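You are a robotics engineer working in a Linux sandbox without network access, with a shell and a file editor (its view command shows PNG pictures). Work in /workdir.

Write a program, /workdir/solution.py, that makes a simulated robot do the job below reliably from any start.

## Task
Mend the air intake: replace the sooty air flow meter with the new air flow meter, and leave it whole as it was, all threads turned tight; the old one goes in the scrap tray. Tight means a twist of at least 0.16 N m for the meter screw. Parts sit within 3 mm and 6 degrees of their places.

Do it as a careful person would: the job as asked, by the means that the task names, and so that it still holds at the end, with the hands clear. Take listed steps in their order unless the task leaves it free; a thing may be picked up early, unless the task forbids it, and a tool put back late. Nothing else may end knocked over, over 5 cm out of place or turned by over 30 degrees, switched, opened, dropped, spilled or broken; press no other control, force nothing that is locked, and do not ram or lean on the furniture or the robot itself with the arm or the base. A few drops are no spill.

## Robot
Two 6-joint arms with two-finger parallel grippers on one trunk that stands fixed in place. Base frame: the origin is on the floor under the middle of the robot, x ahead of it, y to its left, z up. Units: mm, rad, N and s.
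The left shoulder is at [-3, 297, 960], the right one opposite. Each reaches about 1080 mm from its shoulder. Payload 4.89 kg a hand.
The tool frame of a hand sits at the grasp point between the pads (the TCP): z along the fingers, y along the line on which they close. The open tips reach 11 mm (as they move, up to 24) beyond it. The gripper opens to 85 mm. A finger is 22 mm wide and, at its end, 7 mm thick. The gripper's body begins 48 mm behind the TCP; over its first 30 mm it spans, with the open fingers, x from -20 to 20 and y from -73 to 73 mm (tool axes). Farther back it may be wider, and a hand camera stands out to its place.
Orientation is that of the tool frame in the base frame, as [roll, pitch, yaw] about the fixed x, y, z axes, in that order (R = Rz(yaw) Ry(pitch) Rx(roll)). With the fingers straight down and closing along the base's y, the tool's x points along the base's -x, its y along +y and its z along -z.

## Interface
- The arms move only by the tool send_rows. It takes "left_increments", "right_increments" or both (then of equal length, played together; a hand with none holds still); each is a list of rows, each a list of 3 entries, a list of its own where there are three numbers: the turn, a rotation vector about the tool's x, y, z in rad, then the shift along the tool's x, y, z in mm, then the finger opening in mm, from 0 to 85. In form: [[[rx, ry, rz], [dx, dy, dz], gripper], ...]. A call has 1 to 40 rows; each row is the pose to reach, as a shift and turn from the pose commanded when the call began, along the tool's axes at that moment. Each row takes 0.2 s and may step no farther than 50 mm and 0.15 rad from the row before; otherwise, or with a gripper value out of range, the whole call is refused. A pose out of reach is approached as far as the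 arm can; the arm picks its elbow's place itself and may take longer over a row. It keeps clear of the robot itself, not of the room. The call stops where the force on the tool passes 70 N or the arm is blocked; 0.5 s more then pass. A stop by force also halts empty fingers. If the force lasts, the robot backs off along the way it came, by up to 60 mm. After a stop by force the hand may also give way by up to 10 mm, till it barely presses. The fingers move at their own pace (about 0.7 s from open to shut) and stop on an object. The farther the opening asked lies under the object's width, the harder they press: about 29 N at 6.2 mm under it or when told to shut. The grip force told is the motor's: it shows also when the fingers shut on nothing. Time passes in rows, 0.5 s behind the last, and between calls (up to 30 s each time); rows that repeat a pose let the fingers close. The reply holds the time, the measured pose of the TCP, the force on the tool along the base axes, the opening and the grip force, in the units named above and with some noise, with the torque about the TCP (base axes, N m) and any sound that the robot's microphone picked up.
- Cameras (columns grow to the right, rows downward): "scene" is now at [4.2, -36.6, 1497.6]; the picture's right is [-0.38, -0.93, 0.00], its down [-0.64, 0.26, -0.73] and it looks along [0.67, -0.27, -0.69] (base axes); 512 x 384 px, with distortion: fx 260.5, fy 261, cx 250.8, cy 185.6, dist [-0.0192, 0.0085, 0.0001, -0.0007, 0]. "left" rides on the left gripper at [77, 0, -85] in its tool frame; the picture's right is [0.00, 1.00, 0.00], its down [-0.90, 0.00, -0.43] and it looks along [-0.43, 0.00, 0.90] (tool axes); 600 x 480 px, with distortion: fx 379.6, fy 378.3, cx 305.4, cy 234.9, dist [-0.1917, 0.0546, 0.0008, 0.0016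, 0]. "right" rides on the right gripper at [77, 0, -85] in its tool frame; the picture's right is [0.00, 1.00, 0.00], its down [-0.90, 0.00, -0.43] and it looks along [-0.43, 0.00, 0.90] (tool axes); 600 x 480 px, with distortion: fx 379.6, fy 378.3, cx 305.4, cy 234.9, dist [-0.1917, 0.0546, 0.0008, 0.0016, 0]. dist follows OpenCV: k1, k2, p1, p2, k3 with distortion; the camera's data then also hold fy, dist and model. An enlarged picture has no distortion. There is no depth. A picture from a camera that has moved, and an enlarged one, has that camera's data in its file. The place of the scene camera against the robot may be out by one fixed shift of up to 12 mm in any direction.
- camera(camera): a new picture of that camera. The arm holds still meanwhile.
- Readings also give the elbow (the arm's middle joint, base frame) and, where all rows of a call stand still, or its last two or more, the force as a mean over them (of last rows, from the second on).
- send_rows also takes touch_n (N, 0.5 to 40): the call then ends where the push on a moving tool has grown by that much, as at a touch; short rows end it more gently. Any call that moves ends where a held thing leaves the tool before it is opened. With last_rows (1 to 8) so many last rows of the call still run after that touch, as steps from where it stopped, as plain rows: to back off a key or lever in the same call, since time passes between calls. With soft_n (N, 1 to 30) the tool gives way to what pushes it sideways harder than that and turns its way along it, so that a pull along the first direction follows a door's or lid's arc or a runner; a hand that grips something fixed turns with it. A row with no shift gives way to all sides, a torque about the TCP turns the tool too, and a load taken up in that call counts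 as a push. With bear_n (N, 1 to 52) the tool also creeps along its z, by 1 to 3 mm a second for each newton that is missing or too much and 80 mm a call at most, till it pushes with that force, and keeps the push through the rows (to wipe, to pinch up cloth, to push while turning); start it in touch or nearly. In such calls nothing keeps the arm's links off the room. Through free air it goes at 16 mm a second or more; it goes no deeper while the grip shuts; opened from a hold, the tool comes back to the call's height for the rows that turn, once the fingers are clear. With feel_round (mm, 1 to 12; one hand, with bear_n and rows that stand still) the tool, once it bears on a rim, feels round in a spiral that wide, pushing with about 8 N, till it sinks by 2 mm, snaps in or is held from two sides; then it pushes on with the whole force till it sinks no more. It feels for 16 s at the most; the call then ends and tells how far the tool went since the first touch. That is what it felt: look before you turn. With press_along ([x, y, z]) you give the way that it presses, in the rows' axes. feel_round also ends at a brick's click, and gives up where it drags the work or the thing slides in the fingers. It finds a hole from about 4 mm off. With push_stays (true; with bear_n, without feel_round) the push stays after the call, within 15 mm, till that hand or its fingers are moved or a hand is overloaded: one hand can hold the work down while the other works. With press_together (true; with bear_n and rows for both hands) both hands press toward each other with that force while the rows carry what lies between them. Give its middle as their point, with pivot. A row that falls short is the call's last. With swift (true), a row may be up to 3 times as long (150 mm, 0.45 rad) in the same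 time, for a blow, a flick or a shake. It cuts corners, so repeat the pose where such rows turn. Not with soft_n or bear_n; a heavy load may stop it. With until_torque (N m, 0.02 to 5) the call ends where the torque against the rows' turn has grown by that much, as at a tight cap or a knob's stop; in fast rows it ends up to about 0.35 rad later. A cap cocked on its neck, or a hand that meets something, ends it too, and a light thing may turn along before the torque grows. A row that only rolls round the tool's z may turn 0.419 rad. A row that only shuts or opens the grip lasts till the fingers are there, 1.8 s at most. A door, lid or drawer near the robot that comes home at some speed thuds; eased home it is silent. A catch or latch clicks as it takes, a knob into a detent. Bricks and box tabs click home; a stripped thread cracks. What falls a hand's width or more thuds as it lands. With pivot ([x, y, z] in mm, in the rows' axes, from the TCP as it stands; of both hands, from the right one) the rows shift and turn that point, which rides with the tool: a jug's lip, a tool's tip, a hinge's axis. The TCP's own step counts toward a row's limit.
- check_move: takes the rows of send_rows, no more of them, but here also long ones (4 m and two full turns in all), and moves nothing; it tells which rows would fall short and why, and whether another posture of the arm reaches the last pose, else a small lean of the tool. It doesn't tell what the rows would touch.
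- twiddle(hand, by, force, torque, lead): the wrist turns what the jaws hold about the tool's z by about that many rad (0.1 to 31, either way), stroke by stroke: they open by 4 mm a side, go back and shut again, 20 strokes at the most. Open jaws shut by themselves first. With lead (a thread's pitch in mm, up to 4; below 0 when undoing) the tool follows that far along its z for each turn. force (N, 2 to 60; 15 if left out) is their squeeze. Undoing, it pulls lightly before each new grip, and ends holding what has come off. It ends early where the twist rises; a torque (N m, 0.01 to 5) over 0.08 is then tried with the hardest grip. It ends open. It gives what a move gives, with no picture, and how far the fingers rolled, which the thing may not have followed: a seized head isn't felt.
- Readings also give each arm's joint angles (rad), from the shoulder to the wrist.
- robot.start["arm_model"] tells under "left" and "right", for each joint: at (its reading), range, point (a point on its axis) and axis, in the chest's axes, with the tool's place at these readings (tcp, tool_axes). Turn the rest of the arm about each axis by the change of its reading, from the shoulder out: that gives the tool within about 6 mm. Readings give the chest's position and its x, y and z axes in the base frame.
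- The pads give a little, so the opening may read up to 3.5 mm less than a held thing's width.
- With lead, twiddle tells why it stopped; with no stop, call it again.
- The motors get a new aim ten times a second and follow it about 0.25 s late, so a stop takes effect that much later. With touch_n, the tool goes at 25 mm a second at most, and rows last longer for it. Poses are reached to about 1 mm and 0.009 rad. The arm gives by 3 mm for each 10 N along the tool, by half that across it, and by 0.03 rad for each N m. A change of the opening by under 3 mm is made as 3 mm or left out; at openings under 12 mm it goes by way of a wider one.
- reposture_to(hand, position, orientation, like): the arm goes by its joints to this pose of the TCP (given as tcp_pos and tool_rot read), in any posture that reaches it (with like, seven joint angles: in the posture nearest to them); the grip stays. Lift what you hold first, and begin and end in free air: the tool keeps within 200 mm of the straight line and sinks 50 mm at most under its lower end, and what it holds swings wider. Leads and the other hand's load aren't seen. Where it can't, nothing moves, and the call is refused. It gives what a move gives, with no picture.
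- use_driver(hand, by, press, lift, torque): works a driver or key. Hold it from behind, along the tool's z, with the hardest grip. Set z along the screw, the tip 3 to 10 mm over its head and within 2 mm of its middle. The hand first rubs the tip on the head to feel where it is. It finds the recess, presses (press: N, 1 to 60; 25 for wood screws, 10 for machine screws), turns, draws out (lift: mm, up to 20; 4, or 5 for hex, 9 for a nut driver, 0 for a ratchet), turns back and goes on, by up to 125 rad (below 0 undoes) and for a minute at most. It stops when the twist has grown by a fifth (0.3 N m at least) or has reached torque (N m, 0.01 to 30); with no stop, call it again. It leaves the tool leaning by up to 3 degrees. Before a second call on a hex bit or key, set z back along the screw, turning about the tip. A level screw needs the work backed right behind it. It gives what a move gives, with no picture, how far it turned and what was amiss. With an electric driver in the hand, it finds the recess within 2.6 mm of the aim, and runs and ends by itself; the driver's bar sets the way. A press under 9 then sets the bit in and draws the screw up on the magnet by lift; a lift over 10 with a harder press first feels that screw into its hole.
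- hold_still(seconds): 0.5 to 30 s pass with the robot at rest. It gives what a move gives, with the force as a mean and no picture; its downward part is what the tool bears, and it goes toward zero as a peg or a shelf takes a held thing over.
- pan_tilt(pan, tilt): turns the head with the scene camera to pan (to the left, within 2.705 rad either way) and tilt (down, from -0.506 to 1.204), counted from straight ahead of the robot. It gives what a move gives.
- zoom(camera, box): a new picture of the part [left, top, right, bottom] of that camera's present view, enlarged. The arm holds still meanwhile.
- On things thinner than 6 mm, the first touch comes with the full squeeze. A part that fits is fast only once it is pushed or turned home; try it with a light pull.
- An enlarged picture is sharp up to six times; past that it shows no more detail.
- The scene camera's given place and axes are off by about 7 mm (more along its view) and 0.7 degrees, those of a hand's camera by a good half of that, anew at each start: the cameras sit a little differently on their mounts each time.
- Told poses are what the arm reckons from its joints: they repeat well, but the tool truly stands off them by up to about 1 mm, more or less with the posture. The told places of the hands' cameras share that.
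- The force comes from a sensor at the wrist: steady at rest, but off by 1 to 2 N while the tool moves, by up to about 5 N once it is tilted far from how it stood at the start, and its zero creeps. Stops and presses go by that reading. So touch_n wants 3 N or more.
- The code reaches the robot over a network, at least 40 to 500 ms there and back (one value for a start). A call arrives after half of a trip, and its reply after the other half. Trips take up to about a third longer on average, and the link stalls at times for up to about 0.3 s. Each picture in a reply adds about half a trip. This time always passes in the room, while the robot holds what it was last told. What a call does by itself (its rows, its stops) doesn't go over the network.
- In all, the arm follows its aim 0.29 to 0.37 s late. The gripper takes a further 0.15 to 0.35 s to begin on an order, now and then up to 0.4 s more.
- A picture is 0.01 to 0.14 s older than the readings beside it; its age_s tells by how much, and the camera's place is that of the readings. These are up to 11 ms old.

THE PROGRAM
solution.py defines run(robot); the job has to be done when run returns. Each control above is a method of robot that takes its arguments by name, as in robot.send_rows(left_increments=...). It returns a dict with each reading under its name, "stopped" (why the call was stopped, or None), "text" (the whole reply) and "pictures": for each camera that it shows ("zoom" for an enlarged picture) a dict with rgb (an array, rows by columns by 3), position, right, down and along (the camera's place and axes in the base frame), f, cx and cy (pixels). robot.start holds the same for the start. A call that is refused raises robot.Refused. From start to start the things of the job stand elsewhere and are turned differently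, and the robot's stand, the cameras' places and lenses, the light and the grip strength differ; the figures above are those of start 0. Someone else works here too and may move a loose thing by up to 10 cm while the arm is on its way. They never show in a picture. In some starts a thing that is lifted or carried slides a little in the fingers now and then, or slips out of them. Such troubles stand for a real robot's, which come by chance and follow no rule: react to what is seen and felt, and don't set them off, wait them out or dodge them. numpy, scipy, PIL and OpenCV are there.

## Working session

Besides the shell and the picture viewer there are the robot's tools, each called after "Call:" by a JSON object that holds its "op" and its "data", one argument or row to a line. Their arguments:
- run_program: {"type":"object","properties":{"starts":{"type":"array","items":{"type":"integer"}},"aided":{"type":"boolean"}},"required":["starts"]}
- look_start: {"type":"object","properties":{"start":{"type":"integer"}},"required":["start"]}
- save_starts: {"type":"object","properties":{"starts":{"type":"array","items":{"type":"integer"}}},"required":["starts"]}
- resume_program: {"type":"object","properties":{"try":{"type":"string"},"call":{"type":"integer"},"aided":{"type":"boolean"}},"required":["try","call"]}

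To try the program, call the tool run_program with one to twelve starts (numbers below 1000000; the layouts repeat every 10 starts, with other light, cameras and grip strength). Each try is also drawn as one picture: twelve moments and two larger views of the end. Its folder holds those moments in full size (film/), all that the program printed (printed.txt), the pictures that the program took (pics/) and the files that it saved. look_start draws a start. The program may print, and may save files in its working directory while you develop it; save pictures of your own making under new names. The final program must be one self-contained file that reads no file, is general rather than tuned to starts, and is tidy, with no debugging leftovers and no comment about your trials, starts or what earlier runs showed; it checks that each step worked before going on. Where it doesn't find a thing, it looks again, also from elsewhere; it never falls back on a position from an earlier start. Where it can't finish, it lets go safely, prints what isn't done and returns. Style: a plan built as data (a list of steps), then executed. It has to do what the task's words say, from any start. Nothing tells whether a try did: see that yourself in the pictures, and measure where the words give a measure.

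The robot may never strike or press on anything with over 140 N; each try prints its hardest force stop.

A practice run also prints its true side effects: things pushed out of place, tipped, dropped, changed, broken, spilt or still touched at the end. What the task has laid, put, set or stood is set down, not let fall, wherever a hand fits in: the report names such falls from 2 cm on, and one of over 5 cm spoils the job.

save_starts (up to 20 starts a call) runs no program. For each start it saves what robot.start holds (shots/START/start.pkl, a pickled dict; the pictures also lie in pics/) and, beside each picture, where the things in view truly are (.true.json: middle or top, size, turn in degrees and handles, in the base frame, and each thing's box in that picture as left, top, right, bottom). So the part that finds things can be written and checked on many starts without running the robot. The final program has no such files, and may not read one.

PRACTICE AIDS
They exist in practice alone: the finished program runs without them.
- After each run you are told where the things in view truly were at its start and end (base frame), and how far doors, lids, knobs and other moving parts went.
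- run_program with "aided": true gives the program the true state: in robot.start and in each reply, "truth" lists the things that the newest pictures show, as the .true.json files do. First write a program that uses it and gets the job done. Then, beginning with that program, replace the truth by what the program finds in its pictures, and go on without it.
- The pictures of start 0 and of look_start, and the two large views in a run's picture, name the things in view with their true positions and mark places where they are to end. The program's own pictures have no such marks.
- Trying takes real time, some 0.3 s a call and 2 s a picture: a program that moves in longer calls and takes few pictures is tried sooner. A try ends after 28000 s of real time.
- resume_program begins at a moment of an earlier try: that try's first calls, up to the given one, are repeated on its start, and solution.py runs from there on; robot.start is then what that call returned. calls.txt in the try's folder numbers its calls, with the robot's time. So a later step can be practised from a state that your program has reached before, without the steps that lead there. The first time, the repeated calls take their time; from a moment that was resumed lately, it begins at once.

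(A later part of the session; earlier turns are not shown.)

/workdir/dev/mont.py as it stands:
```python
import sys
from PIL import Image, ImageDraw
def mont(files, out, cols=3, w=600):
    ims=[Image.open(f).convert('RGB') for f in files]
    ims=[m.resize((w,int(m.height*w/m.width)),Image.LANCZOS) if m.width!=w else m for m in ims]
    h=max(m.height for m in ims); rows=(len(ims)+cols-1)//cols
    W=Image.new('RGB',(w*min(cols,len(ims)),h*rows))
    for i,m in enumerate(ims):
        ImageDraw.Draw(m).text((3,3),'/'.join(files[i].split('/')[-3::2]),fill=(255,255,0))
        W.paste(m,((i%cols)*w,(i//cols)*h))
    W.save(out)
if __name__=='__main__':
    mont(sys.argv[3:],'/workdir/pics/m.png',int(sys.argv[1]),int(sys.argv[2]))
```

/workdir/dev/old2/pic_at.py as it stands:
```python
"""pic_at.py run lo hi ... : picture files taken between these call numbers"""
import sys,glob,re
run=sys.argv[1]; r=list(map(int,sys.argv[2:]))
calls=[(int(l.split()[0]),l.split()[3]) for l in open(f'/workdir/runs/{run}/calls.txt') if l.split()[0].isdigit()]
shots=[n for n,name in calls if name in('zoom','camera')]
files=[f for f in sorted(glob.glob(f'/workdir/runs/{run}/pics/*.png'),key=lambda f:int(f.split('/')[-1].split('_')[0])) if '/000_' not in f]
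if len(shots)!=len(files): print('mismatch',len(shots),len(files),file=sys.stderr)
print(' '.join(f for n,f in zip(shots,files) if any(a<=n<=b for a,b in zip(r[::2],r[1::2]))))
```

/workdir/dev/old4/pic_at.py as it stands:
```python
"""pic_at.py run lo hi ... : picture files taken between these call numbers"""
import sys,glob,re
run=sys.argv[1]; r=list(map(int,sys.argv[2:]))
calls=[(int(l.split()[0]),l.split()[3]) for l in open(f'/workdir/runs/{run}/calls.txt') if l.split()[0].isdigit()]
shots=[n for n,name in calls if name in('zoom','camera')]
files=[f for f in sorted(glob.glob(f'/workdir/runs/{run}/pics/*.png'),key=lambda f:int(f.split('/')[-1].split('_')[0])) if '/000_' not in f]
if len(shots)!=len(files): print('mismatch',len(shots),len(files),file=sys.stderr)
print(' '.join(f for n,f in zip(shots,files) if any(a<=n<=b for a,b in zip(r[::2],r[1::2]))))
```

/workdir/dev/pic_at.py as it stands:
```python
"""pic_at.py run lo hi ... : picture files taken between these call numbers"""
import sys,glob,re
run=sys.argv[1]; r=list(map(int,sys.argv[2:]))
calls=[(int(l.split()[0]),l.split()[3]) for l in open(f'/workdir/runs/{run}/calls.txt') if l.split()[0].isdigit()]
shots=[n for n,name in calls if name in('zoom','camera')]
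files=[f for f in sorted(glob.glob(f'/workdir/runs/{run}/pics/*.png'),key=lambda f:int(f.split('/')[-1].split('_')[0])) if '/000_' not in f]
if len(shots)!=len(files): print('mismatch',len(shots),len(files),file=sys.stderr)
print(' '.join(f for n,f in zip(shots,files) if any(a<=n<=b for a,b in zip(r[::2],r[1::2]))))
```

View /workdir/runs/060_start132/film.png

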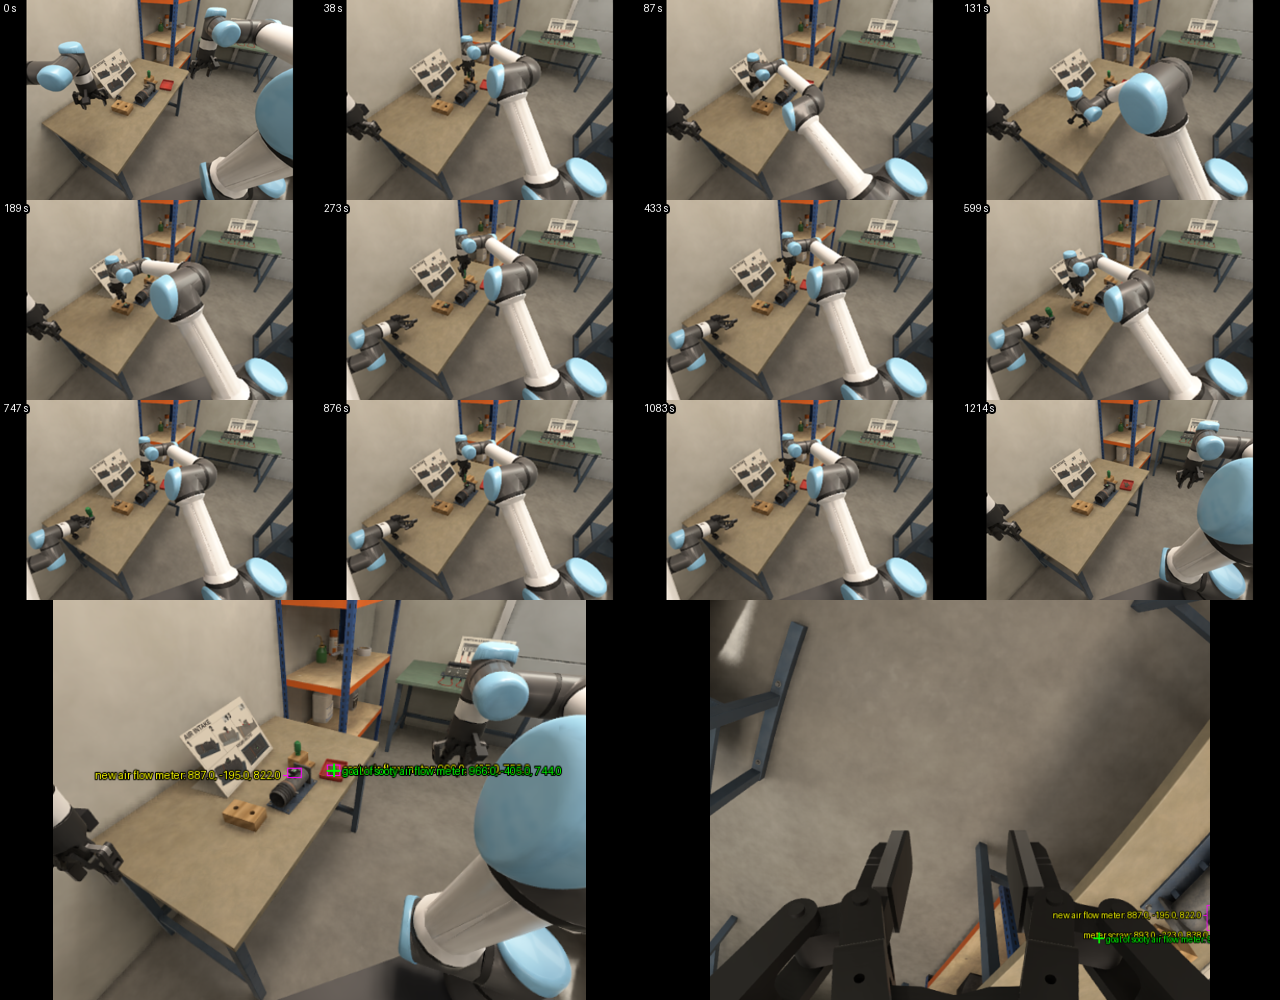

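```bash
cd /workdir; awk '/==== 9/,/==== 10/' runs/060_start139/printed.txt | grep -v 'shares\|stop:' | cut -c1-190 | head -60; echo; awk '/==== 17/,/==== 18/' runs/060_start140/printed.txt | grep -v 'shares\|stop:\|see_handle' | cut -c1-190 | head -50; echo; grep '====' runs/060_start141/printed.txt | cut -c1-70
```

```text
[ 230  420.2] ==== 9 park the first screw in the new meter
[ 230  420.2]   place_for_load  -> P([445.75  40.33 805.68] y60.0 t0.0)  
[ 233  424.3]   see_handle [] -> P([ 0.32 -0.27 98.11] y180.0 t179.7)  
[ 236  428.9]   feel [P([446.15  41.03 903.62] y-120.0 t179.8), 6.00, 5.00] -> -0.22 r p=[446.6  40.8 903.4] f=[-0.3 -0.3 -0.3] m=[ 0.04 -0.04  0.  ] w=26.7 q5=-0.40 
[ 237  430.7]   grip [0.00] -> 5.70 l p=[445.9  47.2 845.3] f=[ 1.5 -0.9 -1.3] m=[-0.15  0.03  0.01] w=5.7 q5=-1.45 
[ 238  432.1]     grip [40.70] -> 40.50 r p=[446.2  40.8 903.4] f=[-0.2 -0.2  0.1] m=[ 0.04 -0.04 -0.02] w=40.5 q5=-0.40 
[ 239  433.7]   let_go [] -> None  
[ 239  433.7] pass_driver [None] -> True  
[ 245  442.5] find_near [new meter] -> P([ 599.9  -134.35  790.68] y-164.7 t0.0)  
[ 248  444.7] see_loose_screw [P([ 813.26 -268.6   835.68] y-45.2 t0.0), 0] -> [ 799.25 -247.45  850.68]  
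[ 251  449.7]   feel [P([ 796.79 -244.97  867.14] y134.8 t180.0), 5.00, 2.00] -> -0.14 r p=[ 796.8 -245.1  867. ] f=[-0.5 -0.7  1.3] m=[ 0.11 -0.08  0.  ] w=20.5 q5=0.85 
[ 252  450.9]   grip [0.00] -> 8.90 r p=[ 796.7 -245.1  867.1] f=[-0.4 -0.8  1. ] m=[ 0.12 -0.06  0.  ] w=8.9 q5=0.84 
[ 253  453.6]   feel [P([ 796.77 -245.03  892.11] y134.8 t179.9), 15.00, 2.50] -> -0.49 r p=[ 796.7 -245.2  892.6] f=[-0.4 -1.1 -0.2] m=[ 0.17 -0.06 -0.03] w=8.9 q5=0.84 
[ 253  453.6] take_screw [P([ 813.26 -268.6   835.68] y-45.2 t0.0), 0] -> True  
[ 256  457.6]   inspect_screw [] -> [[-0.   -0.14 -0.  ], [1.06 0.5  0.84], 0.32]  
[ 258  461.4]   feel [P([ 625.   -132.21  823.5 ] y32.5 t172.0), 3.00, 1.00] -> 4.81 r p=[ 625.7 -132.3  828.3] f=[-0.9 -0.9  0.8] m=[ 0.12 -0.11  0.  ] w=8.9 q5=2.82 
[ 261  465.8]   feel [P([ 626.   -131.57  823.66] y32.5 t172.0), 3.00, 1.00] -> 4.70 r p=[ 625.9 -132.4  828.3] f=[-0.9 -0.3  0.4] m=[ 0.06 -0.12 -0.01] w=8.9 q5=2.82 
[ 264  469.2]   feel [P([ 624.   -132.85  823.33] y32.5 t172.0), 3.00, 1.00] -> 9.81 r p=[ 623.1 -132.6  833.1] f=[-0.1 -0.6  0.3] m=[ 0.08 -0.01 -0.01] w=8.9 q5=2.82 
[ 267  473.4]   feel [P([ 625.54 -133.05  823.5 ] y32.5 t172.0), 3.00, 1.00] -> 4.90 r p=[ 625.7 -133.   828.4] f=[-0.8 -0.1  1.2] m=[ 0.   -0.07 -0.02] w=8.9 q5=2.82 
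[ 270  478.1]   feel [P([ 624.46 -131.36  823.5 ] y32.5 t172.0), 3.00, 1.00] -> 4.71 r p=[ 624.6 -131.7  828.2] f=[-0.2 -0.2  0.7] m=[ 0.04 -0.02 -0.01] w=8.9 q5=2.82 
[ 273  482.4]   feel [P([ 627.01 -130.93  823.83] y32.5 t172.0), 3.00, 1.00] -> 4.75 r p=[ 626.9 -130.5  828.6] f=[-0.3 -0.5  0.9] m=[ 0.07 -0.06 -0.01] w=8.9 q5=2.82 
[ 276  485.6]   feel [P([ 623.   -133.48  823.16] y32.5 t172.0), 3.00, 1.00] -> 9.74 r p=[ 623.1 -133.6  832.9] f=[-0.2 -0.4  0.7] m=[ 0.07 -0.02 -0.01] w=8.9 q5=2.81 
[ 279  489.9]   feel [P([ 626.54 -132.41  823.66] y32.5 t172.0), 3.00, 1.00] -> 4.95 r p=[ 626.  -132.3  828.6] f=[-0.1 -0.5  1.3] m=[ 0.07 -0.02 -0.01] w=8.9 q5=2.82 
[ 282  494.4]   feel [P([ 625.47 -130.73  823.66] y32.5 t172.0), 3.00, 1.00] -> 4.72 r p=[ 625.9 -130.6  828.4] f=[-0.6 -0.8  0.8] m=[ 0.12 -0.08 -0.02] w=8.9 q5=2.82 
[ 285  498.9]   feel [P([ 624.54 -133.69  823.33] y32.5 t172.0), 3.00, 1.00] -> 4.89 r p=[ 624.1 -133.3  828.2] f=[-0.5 -0.5  1.2] m=[ 0.08 -0.05 -0.01] w=8.9 q5=2.82 
[ 288  503.1]   feel [P([ 623.46 -132.    823.33] y32.5 t172.0), 3.00, 1.00] -> 4.77 r p=[ 623.6 -132.3  828.1] f=[-0.4 -1.   1. ] m=[ 0.14 -0.05  0.01] w=8.9 q5=2.82 
[ 291  507.3]   feel [P([ 627.54 -131.78  823.83] y32.5 t172.0), 3.00, 1.00] -> 4.79 r p=[ 627.1 -132.   828.6] f=[-0.2 -0.3  1.3] m=[ 0.04 -0.03 -0.01] w=8.9 q5=2.82 
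[ 294  511.6]   feel [P([ 626.47 -130.09  823.83] y32.5 t172.0), 3.00, 1.00] -> 4.77 r p=[ 626.7 -130.1  828.6] f=[-0.8 -0.1  1.3] m=[ 0.02 -0.11 -0.02] w=8.9 q5=2.82 
[ 297  515.0]   feel [P([ 623.53 -134.33  823.16] y32.5 t172.0), 3.00, 1.00] -> 9.97 r p=[ 622.8 -133.9  833.1] f=[ 0.  -0.3  0.2] m=[ 0.06  0.01 -0.01] w=8.9 q5=2.82 
[ 300  519.2]   feel [P([ 622.46 -132.64  823.16] y32.5 t172.0), 3.00, 1.00] -> 5.14 r p=[ 623.2 -132.8  828.3] f=[-0.2 -0.6  1. ] m=[ 0.07 -0.04  0.01] w=8.9 q5=2.81 
[ 301  520.2] insert_screw RAISED the screw does not go into the ear
park the first screw in the new meter: the screw does not go into the ear
[ 303  525.4]   feel [P([ 622.08 -132.92  893.88] y32.4 t172.0), 35.00, 5.00] -> 0.08 r p=[ 621.9 -133.1  893.8] f=[-0.4 -0.6  0.4] m=[ 0.09 -0.04 -0.03] w=8.9 q5=2.82 
[ 303  525.4] recover [] -> None  
[ 309  533.9] find_near [new meter] -> P([ 598.12 -135.27  790.68] y-164.6 t0.0)  
[ 312  541.9]   inspect_screw [] -> [[0.   0.14 0.  ], [-0.24  0.25 -0.18], 0.70]  
[ 314  545.3]   feel [P([ 625.32 -131.42  823.16] y32.6 t180.0), 3.00, 1.00] -> 7.86 r p=[ 625.2 -130.8  831. ] f=[-0.7 -0.6  1. ] m=[ 0.1  -0.1  -0.01] w=8.9 q5=2.84 
[ 317  549.8]   feel [P([ 626.33 -130.78  823.16] y32.6 t180.0), 3.00, 1.00] -> -0.24 r p=[ 626.7 -131.   822.9] f=[0.  0.2 0.5] m=[-0.01 -0.02 -0.01] w=8.9 q5=2.83 
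[ 318  551.3]   grip [20.00] -> 19.70 r p=[ 626.6 -130.9  823. ] f=[-0.3 -0.1  0.8] m=[ 0.04 -0.06 -0.01] w=19.7 q5=2.84 
[ 319  552.8] insert_screw [P([ 598.12 -135.27  790.68] y-164.6 t0.0), 0] -> None  
[ 322  554.9] see_loose_screw [P([ 598.12 -135.27  790.68] y-164.6 t0.0), 0] -> [ 624.17 -131.73  805.68]  
[ 322  554.9] ==== 10 park the second screw in the new meter

[ 376  760.8] ==== 17 drive the first screw tight
[ 383  772.4] find_near [driver] -> P([445.33  31.56 805.9 ] y120.1 t0.5)  
[ 383  772.4] choose_grasp  -> G(w27.0 z[-0. -0. -1.] y[ 0.87 -0.5   0.  ])  
[ 386  775.5]   still_there [driver] -> True  
[ 387  779.2]   feel [P([444.68  32.22 904.47] y-179.9 t179.5), 6.00, 5.00] -> 0.43 r p=[444.8  32.6 904.9] f=[ 0.3 -0.4 -0.3] m=[0.04 0.03 0.01] w=40.8 q5=0.65 
[ 388  781.0]   grip [0.00] -> 26.90 r p=[444.8  32.5 905. ] f=[ 0.2 -0.6 -0.5] m=[0.16 0.01 0.03] w=26.9 q5=0.65 
[ 388  781.0] take [driver, G(w27.0 z[-0. -0. -1.] y[ 0.87 -0.5   0.  ])] -> None  
[ 389  783.0] grip [66.00] -> 66.70 l p=[445.   39.  845.9] f=[1.  0.1 0.4] m=[ 0.12  0.02 -0.11] w=66.7 q5=-1.42 
[ 390  787.3] feel [P([444.74  32.38 989.71] y180.0 t179.3), 15.00, 5.00] -> -0.09 r p=[444.4  31.9 989.8] f=[ 0.1 -0.6 -1. ] m=[ 0.07 -0.01  0.01] w=26.9 q5=0.65 
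[ 395  790.6] inspect_driver [] -> [P([ 1.7   0.61 98.92] y60.0 t179.8), 0.94]  
[ 400  804.0] stroke [[ 798.82 -247.47  851.  ], 4.71, 14, 0.14] -> 15.18 r p=[ 798.6 -248.3  945.2] f=[1.4 0.2 8.6] m=[ 0.   -0.06  0.  ] w=26.9 q5=2.35 
[ 403  813.4] stroke [[ 798.82 -247.47  853.38], 4.71, 14, 0.14] -> 17.56 r p=[ 797.4 -249.2  947.6] f=[-0.4 -0.3  8.7] m=[0.   0.07 0.01] w=26.9 q5=2.36 
[ 406  822.7] stroke [[ 798.82 -247.47  852.98], 4.71, 14, 0.14] -> 17.15 r p=[ 796.9 -248.2  947.2] f=[-1.5 -2.4  9.2] m=[-0.11  0.23  0.01] w=26.9 q5=2.36 
[ 409  832.0] stroke [[ 798.82 -247.47  852.08], 4.71, 14, 0.14] -> 16.26 r p=[ 796.7 -248.3  946.3] f=[-0.9 -2.4  8.9] m=[-0.03  0.09  0.01] w=26.9 q5=2.36 
[ 412  841.2] stroke [[ 798.82 -247.47  851.78], 4.71, 14, 0.14] -> 15.96 r p=[ 796.9 -248.4  946. ] f=[-2.1 -1.6  9. ] m=[-0.16  0.18  0.  ] w=26.9 q5=2.35 
[ 415  850.7] stroke [[ 798.82 -247.47  850.97], 4.71, 14, 0.14] -> 15.15 r p=[ 797.3 -248.7  945.2] f=[-2.5 -2.   9.4] m=[-0.11  0.33 -0.01] w=26.9 q5=2.35 
[ 418  860.0] stroke [[ 798.82 -247.47  850.37], 4.71, 14, 0.14] -> 14.54 r p=[ 797.8 -248.3  944.6] f=[-1.9 -1.2 10.4] m=[0.02 0.27 0.  ] w=26.9 q5=2.37 
[ 421  869.3] stroke [[ 798.82 -247.47  849.87], 4.71, 14, 0.14] -> 14.05 r p=[ 797.8 -248.6  944.1] f=[-1.8 -2.3  9.4] m=[-0.16  0.32 -0.01] w=26.9 q5=2.36 
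[ 424  877.2] stroke [[ 798.82 -247.47  846.29], 4.71, 14, 0.14] -> 10.46 r p=[ 799.  -248.3  940.5] f=[ 0.4 -0.2 -0.3] m=[ 0.13 -0.07 -0.07] w=27.1 q5=0.21 
[ 425  879.0] feel [P([ 799.  -248.3  970.5] y170.6 t179.6), 22.00, 3.00] -> 29.80 r p=[ 799.  -248.4  940.7] f=[-1.7 -0.3 -7.2] m=[ 0.05  0.16 -0.21] w=26.9 q5=0.18 
[ 427  883.5] feel [P([ 798.99 -248.42  970.8 ] y171.1 t179.6), 22.00, 3.00] -> -0.40 r p=[ 799.  -248.3  971.2] f=[ 0.5  0.1 -2.1] m=[-0.03  0.06 -0.02] w=26.9 q5=0.21 
drive the first screw tight: the driver does not turn the screw down
[ 428  885.7] recover [] -> None  
[ 434  897.0] see_screw [P([ 812.91 -268.63  835.82] y-45.1 t0.0), 0] -> [ 798.86 -247.61  846.68]  
[ 438  902.3] inspect_driver [] -> [P([ 0.33  0.28 98.18] y60.0 t179.7), 0.83]  
[ 443  913.4] stroke [[ 798.86 -247.61  846.02], 4.71, 35, 0.14] -> 10.20 r p=[ 799.4 -247.4  940.8] f=[ 0.5 -0.7 -0.1] m=[0.11 0.03 0.  ] w=28.3 q5=-1.16 
[ 446  918.7] tighten [] -> True r p=[ 799.5 -247.1  940.7] f=[-1.2 -0.7  9.3] m=[0.   0.1  0.79] w=28.3 q5=-1.05 
Screw 1 is down and holds against 0.79 N m.
[ 449  924.8] feel [P([ 799.5  -247.04  970.7 ] y-114.9 t179.6), 22.00, 3.00] -> 5.60 r p=[ 799.2 -247.3  965.1] f=[ 0.1 -0.6 -1.1] m=[0.06 0.   0.  ] w=28.3 q5=-1.08 
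[ 449  924.8] ==== 18 drive the second screw tight

[   0    0.0] ==== 0 look over the bench
[   6    4.2] ==== 1 calibrate the hand's camera
[  27   30.2] ==== 2 find the old meter in the intake
[  40   48.0] ==== 3 stand the new meter in the meter stand
[  70  101.5] ==== 4 choose where to pass the driver
[  70  101.5] ==== 5 bring the left hand there
[  74  108.5] ==== 6 fetch the driver
[ 193  248.6] ==== 7 undo the first screw
[ 243  354.2] ==== 8 undo the second screw
[ 277  444.0] ==== 9 park the first screw in the new meter
[ 310  490.7] ==== 10 park the second screw in the new meter
[ 335  538.9] ==== 11 stand the old meter in the meter stand
[ 352  575.4] ==== 12 park the first screw in the old meter
[ 377  613.5] ==== 13 park the second screw in the old meter
[ 402  662.4] ==== 14 push the new meter home
[ 427  711.5] ==== 15 set the first screw in the new meter
[ 446  740.6] ==== 16 set the second screw in the new meter
[ 465  777.3] ==== 17 drive the first screw tight
[ 524  915.0] ==== 18 drive the second screw tight
[ 568 1022.0] ==== 19 stand the driver in its rack
[ 613 1090.6] ==== 20 lay the old meter in the scrap tray
[ 639 1132.9] ==== 21 take the hands clear
```

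```bash
cd /workdir; grep -h inspect_screw runs/060_*/printed.txt runs/058_*/printed.txt | sed -e 's/.*-> //' | awk '{print}' | tr -d '[],' | awk '{printf "%s/%s/%s  ", $2,$5,$7} END {print ""}' | fold -w 200; awk '/==== 6/,/==== 7/' runs/060_start141/printed.txt | cut -c1-250 | head -30; grep calibrate runs/060_start141/printed.txt | cut -c1-900; python3 dev/mont.py 6 320 $(python3 dev/pic_at.py 060_start139 255 257 311 313) $(python3 dev/pic_at.py 060_start141 74 120)
```

```text
0./0.5/0.54  0./0.25/0.80  0./0.5/0.69  0./0.5/0.79  0./0.5/0.68  0./0.5/0.82  0./0.5/0.75  0./-0.5/0.70  0.03/0.25/0.57  -0.03/0.5/0.73  0./0.25/0.71  0./0.5/0.79  0./0./0.76  0./-0.5/0.84  0./-0.5/0
.73  0./-0.25/0.81  0./-0.5/0.75  0./-0.25/0.80  0./0.5/0.75  0./0./0.85  0./0./0.85  0./0.5/0.76  0./-0.25/0.66  -0.03/0.5/0.58  -0.03/0.25/0.70  -0.03/0.5/0.65  0./0.5/0.83  0./-0.25/0.76  0.03/0.5/
0.53  0./0./0.74  0./0.25/0.79  -0.03/0./0.73  0./-0.25/0.76  0./0.5/0.84  0./0./0.73  0./0.25/0.86  0./0.5/0.51  0./0./0.84  0./-0.25/0.75  -0.03/0.25/0.85  0./0./0.73  0./0.5/0.73  -0.14/0.5/0.32  0
.14/0.25/0.70  0./0./0.86  0./0.25/0.76  0./0./0.75  0.07/0.5/0.65  -0.03/0.5/0.62  0./0.25/0.85  0./-0.25/0.75  0./-0.25/0.84  0./0./0.85  0./-0.5/0.73  -0.03/-0.5/0.72  0./0.5/0.75  0./0.5/0.71  0./
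0.5/0.75  -0.07/0.5/0.52  0./0.5/0.49  0./0.5/0.72  0./0./0.79  0./0./0.84  0./0.25/0.78  0./0.5/0.79  0./0./0.69  -0.03/0.25/0.76  0./0.25/0.89  0./0.5/0.56  0./0.5/0.64  0./0.5/0.78  0.1/0.5/0.44  0
./0.25/0.89  0.03/0./0.80  0./0./0.83  0./0.5/0.82  0./0.25/0.87  0./0.25/0.79  0./0.5/0.75  0.14/0.5/0.48  0./0.5/0.74  -0.31/0.5/0.66  0./0.5/0.70  0./0.5/0.51  0./0.5/0.74  0./0./0.75  0./0.25/0.77
  0./0./0.76  -0.03/0.25/0.75  0./0.25/0.81  0./0.25/0.76  0./0./0.75  0./-0.25/0.83  0./-0.25/0.82  0./0.25/0.78  0./-0.25/0.70  -0.03/0./0.77  -0.03/-0.5/0.73  0./0./0.82  0./0./0.74  0./0./0.76  0.
/0./0.77  0./-0.25/0.72  -0.03/-0.5/0.74  -0.03/-0.5/0.87  0./-0.5/0.69  -0.03/-0.5/0.76  0./-0.5/0.75  0./0./0.76  0./0.25/0.82  0./0./0.78  0./-0.25/0.83  0./0./0.82  0./0./0.75  0./0.5/0.84  -0.03/
0.25/0.85  0.14/-0.5/0.45  -0.07/-0.5/0.42  0./0.25/0.85  0./-0.25/0.78  -0.03/0.5/0.76  -0.07/0.5/0.33  0./0.5/0.84  0./0.5/0.64  -0.03/0.5/0.51  0./0.5/0.60  0./0.5/0.87  0./0./0.78  0./-0.25/0.82  
0./0./0.77  0./0./0.86  0./0.25/0.74  0.03/0./0.84  0./0./0.78  0./0.25/0.81  0./0./0.74  0./0.25/0.89  0./-0.25/0.74  0./0.25/0.81  
[  74  108.5] ==== 6 fetch the driver
[ 177  218.4] find_loose [driver] -> P([1049.58 -336.46  746.55] y9.7 t0.2)  cpu 34.8
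[ 177  218.4]      shares [0.49, 0.5, 0.47, 0.4, 0.32, 0.4, 0.03, 0.03, 0.03, 0.04, 0.05, 0.04, 0.0, 0.0, 0.0, 0.0, 0.0, 0.0, 0.0, 0.0, 0.0, 0.0, 0.0, 0.0, 0.01, 0.01, 0.02, 0.01, 0.0, 0.0, 0.0, 0.0, 0.0, 0.0, 0.0, 0.0, 0.0, 0.0, 0.0, 0.0, 0.0, 0.0, 
[ 177  218.4] choose_grasp  -> G(w27.0 z[ 0.42 -0.   -0.91] y[0. 1. 0.])  
[ 180  224.5]   still_there [driver] -> True  
[ 180  224.5]        shares [0.96]
[ 181  227.5]   feel [P([1044.74 -337.35  851.74] y-170.4 t154.8), 6.00, 5.00] -> 0.20 r p=[1044.4 -337.4  851.8] f=[0.6 0.6 3. ] m=[-0.12  0.28 -0.02] w=42.0 q5=-0.22 
[ 182  229.3]   grip [0.00] -> 27.30 r p=[1044.3 -337.6  851.8] f=[0.6 0.2 3.2] m=[-0.12  0.25 -0.01] w=27.3 q5=-0.22 
[ 182  229.3] take [driver, G(w27.0 z[ 0.42 -0.   -0.91] y[0. 1. 0.])] -> None  
[ 183  233.5] feel [P([1044.57 -337.42  936.77] y-170.4 t154.8), 15.00, 5.00] -> 0.27 r p=[1044.7 -337.3  936.5] f=[0.5 0.2 1.8] m=[-0.07  0.2  -0.01] w=27.3 q5=-0.22 
[ 184  233.5] see_handle [] -> P([39.84  0.42 98.43] y180.0 t155.2)  
[ 184  233.5]   place_for_load  -> P([532.82 130.03 805.46] y75.0 t0.0)  
[ 187  239.1]   see_handle [] -> P([40.01  0.54 98.12] y180.0 t155.1)  
[ 190  243.9]   feel [P([531.57 125.38 911.51] y-105.0 t155.0), 6.00, 5.00] -> 0.50 r p=[531.3 124.4 912. ] f=[ 0.7 -0.8  0.3] m=[0.03 0.13 0.  ] w=27.3 q5=-0.69 
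[ 191  245.6]   grip [0.00] -> 5.50 l p=[530.9 136.9 845.3] f=[-1.7  2.2  3.8] m=[ 0.33  0.05 -0.07] w=5.5 q5=-1.33 
[ 192  246.9]     grip [41.30] -> 40.90 r p=[530.6 124.8 912.2] f=[ 0.4 -0.8  1. ] m=[ 0.02  0.1  -0.02] w=40.9 q5=-0.69 
[ 193  248.6]   let_go [] -> None  
[ 193  248.6] pass_driver [None] -> True  
[ 193  248.6] ==== 7 undo the first screw
[   6    4.2] ==== 1 calibrate the hand's camera
[  27   30.2] calibrate [] -> None mount [-0.18 -0.12  0.06] [ 3.2  -1.6  -1.09] {'left arm': P([0. 0. 0.] y0.0 t0.0), 'bench': P([662.82 -59.97 740.46] y0.0 t0.0), 'stand': P([662.82 -59.97 740.46] y160.3 t0.0), 'intake': P([ 803.37 -265.26  835.46] y-45.0 t0.0), 'leaflet': P([1044.74 -173.64  740.46] y-42.1 t0.0), 'tray': P([ 926.12 -508.85  740.46] y112.5 t0.0), 'driver': P([1045.91 -337.    745.46] y-17.2 t0.0), 'rack': P([1045.14 -335.94  740.46] y-50.7 t0.0)} cpu 3.4
```

View /workdir/pics/m.png

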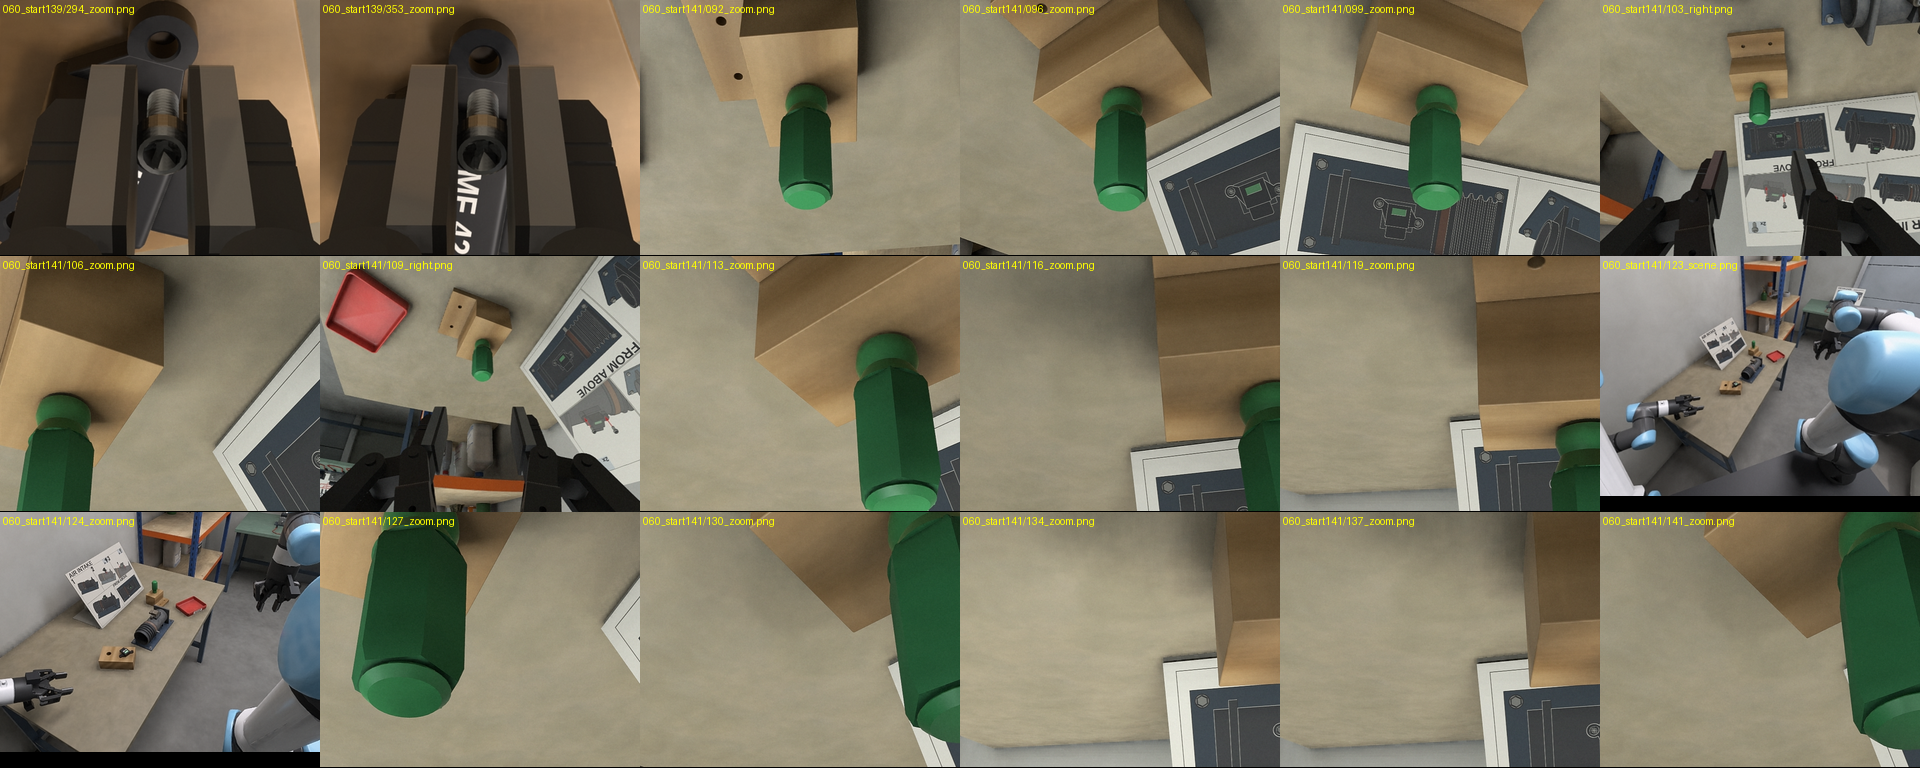

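```bash
cd /workdir; for d in runs/060_* runs/058_*; do awk '/==== 6/,/==== 7/' $d/printed.txt | grep -A1 'find_loose' | tail -1 | cut -c1-90; done; cat dev/p30_shape.py | sed -n 1,215p
```

```text
[ 130  208.6]      shares [0.84, 0.83, 0.59, 0.5, 0.44, 0.52]
[ 100  174.7]      shares [0.87, 0.87, 0.87, 0.55, 0.52, 0.55]
[ 124  219.3]      shares [0.91, 0.91, 0.92, 0.51, 0.47, 0.51]
[  83  115.8]      shares [0.86, 0.87, 0.86, 0.55, 0.56, 0.55]
[ 100  165.6]      shares [0.81, 0.83, 0.81, 0.5, 0.44, 0.5]
[  83  131.5]      shares [0.89, 0.88, 0.89, 0.51, 0.5, 0.52]
[  83  124.9]      shares [0.76, 0.79, 0.4, 0.55, 0.47, 0.56]
[  83  115.9]      shares [0.85, 0.59, 0.56, 0.48, 0.41, 0.41]
[  86  135.9]      shares [0.94, 0.94, 0.95, 0.52, 0.52, 0.52]
[ 177  218.4]      shares [0.49, 0.5, 0.47, 0.4, 0.32, 0.4, 0.03, 0.03, 0.03, 0.04, 0.05, 
[ 100  150.4]      shares [0.86, 0.78, 0.86, 0.49, 0.49, 0.49]
[  83  129.3]      shares [0.93, 0.93, 0.93, 0.56, 0.55, 0.55]
[  83  135.0]      shares [0.91, 0.91, 0.85, 0.51, 0.4, 0.51]
[  83  113.9]      shares [0.88, 0.88, 0.89, 0.52, 0.46, 0.52]
[ 100  154.3]      shares [0.61, 0.6, 0.48, 0.45, 0.4, 0.44]
[ 124  221.6]      shares [0.89, 0.89, 0.89, 0.51, 0.46, 0.5]
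[  83  129.4]      shares [0.85, 0.85, 0.5, 0.56, 0.56, 0.55]
[ 103  156.6]      shares [0.74, 0.74, 0.73, 0.54, 0.53, 0.54]
[  83  116.1]      shares [0.88, 0.88, 0.89, 0.52, 0.53, 0.53]
[  92  166.1]      shares [0.87, 0.87, 0.51, 0.56, 0.45, 0.56]
[  83  127.0]      shares [0.89, 0.64, 0.88, 0.49, 0.49, 0.43]
[  89  141.8]      shares [0.81, 0.83, 0.82, 0.54, 0.54, 0.55]
[  83  149.3]      shares [0.85, 0.86, 0.85, 0.52, 0.45, 0.51]


# ---------------------------------------------------------------- shapes and their outlines

def block(x, y, z, edge=0.0):
    """Corners of a box, given by its three ranges, with its edges rounded off."""
    corners = np.array([[a, b, c] for a in x for b in y for c in z], float)
    if not edge:
        return corners
    inward = np.sign(corners.mean(axis=0) - corners) * edge
    bevels = np.array([[0, 1, 1], [1, 0, 1], [1, 1, 0], [1, 0.3, 0.3], [0.3, 1, 0.3], [0.3, 0.3, 1]])
    return (corners[:, None] + inward[:, None] * bevels).reshape(-1, 3)


def lathe(profile, x=0.0, y=0.0, sides=24):
    """A round solid about an upright axis, from (radius, height) pairs."""
    a = np.linspace(0, 2 * math.pi, sides, endpoint=False)
    return np.vstack([np.c_[x + r * np.cos(a), y + r * np.sin(a), np.full(sides, z)] for r, z in profile])


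def slab(corners, z):
    return np.array([[x, y, h] for x, y in corners for h in z], float)


class Solid:
    """Convex parts at a pose in the room."""

    def __init__(self, parts, pose):
        self.pose, self.parts = pose, [pose(part) for part in parts]
        self.faces = [np.unique(ConvexHull(part).equations.round(4), axis=0) for part in self.parts]

    def distance(self, points):
        """How far points are outside, never overstated; below 0 inside."""
        return np.min([(points @ f[:, :3].T + f[:, 3]).max(axis=-1) for f in self.faces], axis=0)

    def hides(self, eye, points):
        hidden = np.zeros(points.shape[:-1], bool)
        for f in self.faces:
            rate = (points - eye) @ f[:, :3].T
            at = -(f[:, :3] @ eye + f[:, 3]) / np.where(rate == 0, 1e-9, rate)
            enter, leave = np.where(rate < 0, at, 0.0).max(axis=-1), np.where(rate >= 0, at, 1.0).min(axis=-1)
            hidden |= enter < np.minimum(leave, 0.995)
        return hidden


def skin(parts, gap):
    """Points spread over a model's corners and edges, about gap apart."""
    points = []
    for part in parts:
        for a, b in itertools.combinations(part[ConvexHull(part).vertices], 2):
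            points.append(np.linspace(a, b, 2 + int(np.linalg.norm(a - b) / gap)))
    points = np.vstack(points)
    points = points[Solid(parts, Pose(np.zeros(3))).distance(points) > -0.8]
    chosen, far = [], np.linalg.norm(points - points.mean(axis=0), axis=1)
    while far.max() > gap or not chosen:
        chosen.append(points[far.argmax()])
        far = np.minimum(far if len(chosen) > 1 else np.inf, np.linalg.norm(points - chosen[-1], axis=1))
    return np.array(chosen)


def paint(view, parts, shrink=1):
    """The mask that convex parts (in room coordinates) cover in a view, made smaller by shrink."""
    mask = np.zeros((int(view.size[1]) // shrink, int(view.size[0]) // shrink), np.uint8)
    for part in parts:
        part = part[(part - view.p) @ view.R[:, 2] > 10.0]
        if len(part):
            pixels = np.clip((view.project(part) + 0.5) / shrink - 0.5, -4000, 4000)
            cv2.fillConvexPoly(mask, cv2.convexHull(np.round(pixels * 8).astype(np.int32)), 1, shift=3)
    return mask


def outline(view, parts, pose, gap, ignored):
    """Points of the model that form its outline in a view, with their outward normals there."""
    placed = [pose(part) for part in parts]
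    cover = paint(view, placed) | ignored
    points, normals = [np.zeros((0, 3))], [np.zeros((0, 2))]
    for world in placed:
        pixels = view.project(world)
        hull = cv2.convexHull(pixels.astype(np.float32), returnPoints=False)[:, 0]
        hull = np.r_[hull, hull[0]]
        edges = np.diff(pixels[hull], axis=0)
        lengths = np.linalg.norm(edges, axis=1) + 1e-9
        ends = np.cumsum(lengths)
        along = np.arange(gap / 2, min(ends[-1], 6000.0), gap)
        k = np.searchsorted(ends, along)
        s = (1 - (ends[k] - along) / lengths[k])[:, None]
        points.append(world[hull[k]] * (1 - s) + world[hull[k + 1]] * s)
        normals.append(edges[k][:, ::-1] * [1, -1] / lengths[k][:, None])
    points, normals = np.vstack(points), np.vstack(normals)
    inside = view.shows(points, 5.0)
    points, normals = points[inside], normals[inside]
    outside = np.round(view.project(points) + 2.5 * normals).astype(int)
    free = cover[outside[:, 1], outside[:, 0]] == 0
    return points[free], normals[free]


def find_edges(image, pixels, normals, reach, least):
    """Offsets along the normals to the best fall of the image, and whether there is one."""
    steps = np.arange(-math.ceil(reach) - 2, math.ceil(reach) + 3, dtype=float)
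    lines = (pixels[:, None] + normals[:, None] * steps[None, :, None]).astype(np.float32)
    profile = cv2.remap(image, lines, None, cv2.INTER_LINEAR, borderMode=cv2.BORDER_REPLICATE)
    fall = profile[:, :-2] - profile[:, 2:]
    steps = steps[1:-1]
    best = (fall * np.exp(-0.5 * (steps / (reach + 1)) ** 2))[:, 1:-1].argmax(axis=1) + 1
    rows = np.arange(len(best))
    before, peak, after = fall[rows, best - 1], fall[rows, best], fall[rows, best + 1]
    shift = np.clip((after - before) / np.maximum(4 * peak - 2 * before - 2 * after, 1e-6), -0.5, 0.5)
    return steps[best] + shift, peak > least


def fit_outline(views, feature, parts, pose, stiff, reaches, least, solids=(), ignored=None, axes=np.eye(3)):
    """Move a model till its outline lies on the edges where the feature falls outwards. stiff
    holds the expected errors (turns about and shifts along axes; 0 locks one), reaches the search
    widths in mm. Returns the pose and the share of the outline that found its edge."""
    stiff = np.array(stiff, float)
    free = stiff > 0
    images = [feature(view) for view in views]
    ignored = ignored or [0] * len(views)
    first, total, share = pose, np.zeros(6), 0.0
    for reach in reaches:
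        rows, misses, count, whole = [np.zeros((0, 6))], [np.zeros(0)], 0, 0
        for view, image, mask in zip(views, images, ignored):
            scale = view.scale(pose.p)
            world, normals = outline(view, parts, pose, max(3.0, 0.4 * scale), mask)
            whole += len(world)
            for solid in solids:
                seen = ~solid.hides(view.p, world)
                world, normals = world[seen], normals[seen]
            if not len(world):
                continue
            pixels = view.project(world)
            offsets, good = find_edges(image, pixels, normals, max(1.5, reach * scale), least)
            pull = np.stack([((view.project(world + 0.1 * e) - pixels) * normals).sum(axis=1) for e in np.eye(3)], -1)
            rows.append((np.c_[np.cross(world - pose.p, pull) @ axes, pull @ axes] * 10 / scale)[good])
            misses.append(offsets[good] / scale)
            count += len(world)
        J, miss = np.vstack(rows)[:, free], np.concatenate(misses)
        if len(miss) < 8:
            return first, 0.0
        width = max(reach / 3, 0.5 / scale, 0.1)
        hold, step = (3 * width / stiff[free]) ** 2, np.zeros(free.sum())
        for _ in range(6):
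            weight = 1 / (1 + ((miss - J @ step) / width) ** 2)
            step = np.linalg.solve(J.T @ (J * weight[:, None]) + np.diag(hold),
                                   J.T @ (miss * weight) - hold * total[free])
        share = np.sum(np.abs(miss - J @ step) < max(0.4, 1.2 / scale)) / max(count, 0.35 * whole)
        total[free] += step
        full = np.zeros(6)
        full[free] = step
        pose = Pose(pose.p + axes @ full[3:], turn(axes @ full[:3]) @ pose.R)
    return pose, share


def blobs(image, levels, least, most):
    """Outlines of the patches that stand by each of the levels above the image's median."""
    areas = []
    for level in np.median(image) + np.array(levels):
        mask = cv2.morphologyEx((image > level).astype(np.uint8), cv2.MORPH_OPEN, np.ones((2, 2), np.uint8))
        for contour in cv2.findContours(mask, cv2.RETR_LIST, cv2.CHAIN_APPROX_SIMPLE)[0]:
            area, middle = cv2.contourArea(contour, True), contour[:, 0].mean(axis=0)
            if contour.min() < 2 or np.any(contour[:, 0].max(axis=0) > np.array(image.shape[::-1]) - 3):
                continue
            if least < -area < most and not any(abs(area / a - 1) < 0.06 and np.abs(middle - m).max() < 8 for a, m in areas):
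                areas.append((area, middle))
                yield contour


def centroid(mask):
    m = cv2.moments(mask, True)
    return np.array([m["m10"], m["m01"]]) / max(m["m00"], 1.0), m["m00"]


def lay_on_blob(view, contour, parts, level, period, convex):
    """The upright pose at which a model best covers a blob, and how well it does (0 to 1).
    The model's origin is on the given level; with none, the blob's size tells it."""
    shrink = 2 if cv2.contourArea(contour) > 1200 else 1
    blob = np.zeros((int(view.size[1]) // shrink, int(view.size[0]) // shrink), np.uint8)
    cv2.fillPoly(blob, [(cv2.convexHull(contour) if convex else contour) * 8 // shrink], 1, shift=3)
    pixel, area = centroid(blob)
    corners = np.vstack(parts)
    middle = (corners.min(axis=0) + corners.max(axis=0)) / 2
    ray = view.rays(pixel * shrink)
    if ray[2] > -0.2:
        return None, 0.0
    distance = 600.0 if level is None else (level + middle[2] - view.p[2]) / ray[2]

    def lay(yaw, distance):
        aim = pixel
        for step in range(3):
            ray = view.rays(aim * shrink)
            if level is not None:
                distance = (level + middle[2] - view.p[2]) / min(ray[2], -0.1)
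            pose = Pose(view.p + distance * ray - rz(yaw) @ middle, rz(yaw))
            mask = paint(view, [pose(part) for part in parts], shrink)
            painted, covered = centroid(mask)
            if not covered or (step == 0 and level is not None and not 0.4 < covered / area < 2.5):
                return 0.0, yaw, distance, pose
            aim, distance = aim + pixel - painted, distance * math.sqrt(covered / area)
        both = cv2.countNonZero(mask & blob)
        return both / (covered + area - both), yaw, distance, pose

    best = (0.0, 0.0, distance, None)
    for yaw in np.arange(0.0, period - 0.01, math.pi / 8):
        best = max(best, lay(yaw, best[2]), key=lambda b: b[0])
    for step in (0.2, 0.1, 0.05) if best[0] > 0.5 else ():
        best = max(best, lay(best[1] - step, best[2]), lay(best[1] + step, best[2]), key=lambda b: b[0])
    return best[3], best[0]


def spot(view, image, levels, parts, level, period, fits=lambda pose: True, convex=True, least=0.7):
    """The upright pose of a model that best explains some bright blob of the image, or None."""
    best = (least, None)
    for contour in blobs(image, levels, 60, image.size / 3):
        pose, score = lay_on_blob(view, contour, parts, level, period, convex)
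        if score > best[0] and fits(pose):
```

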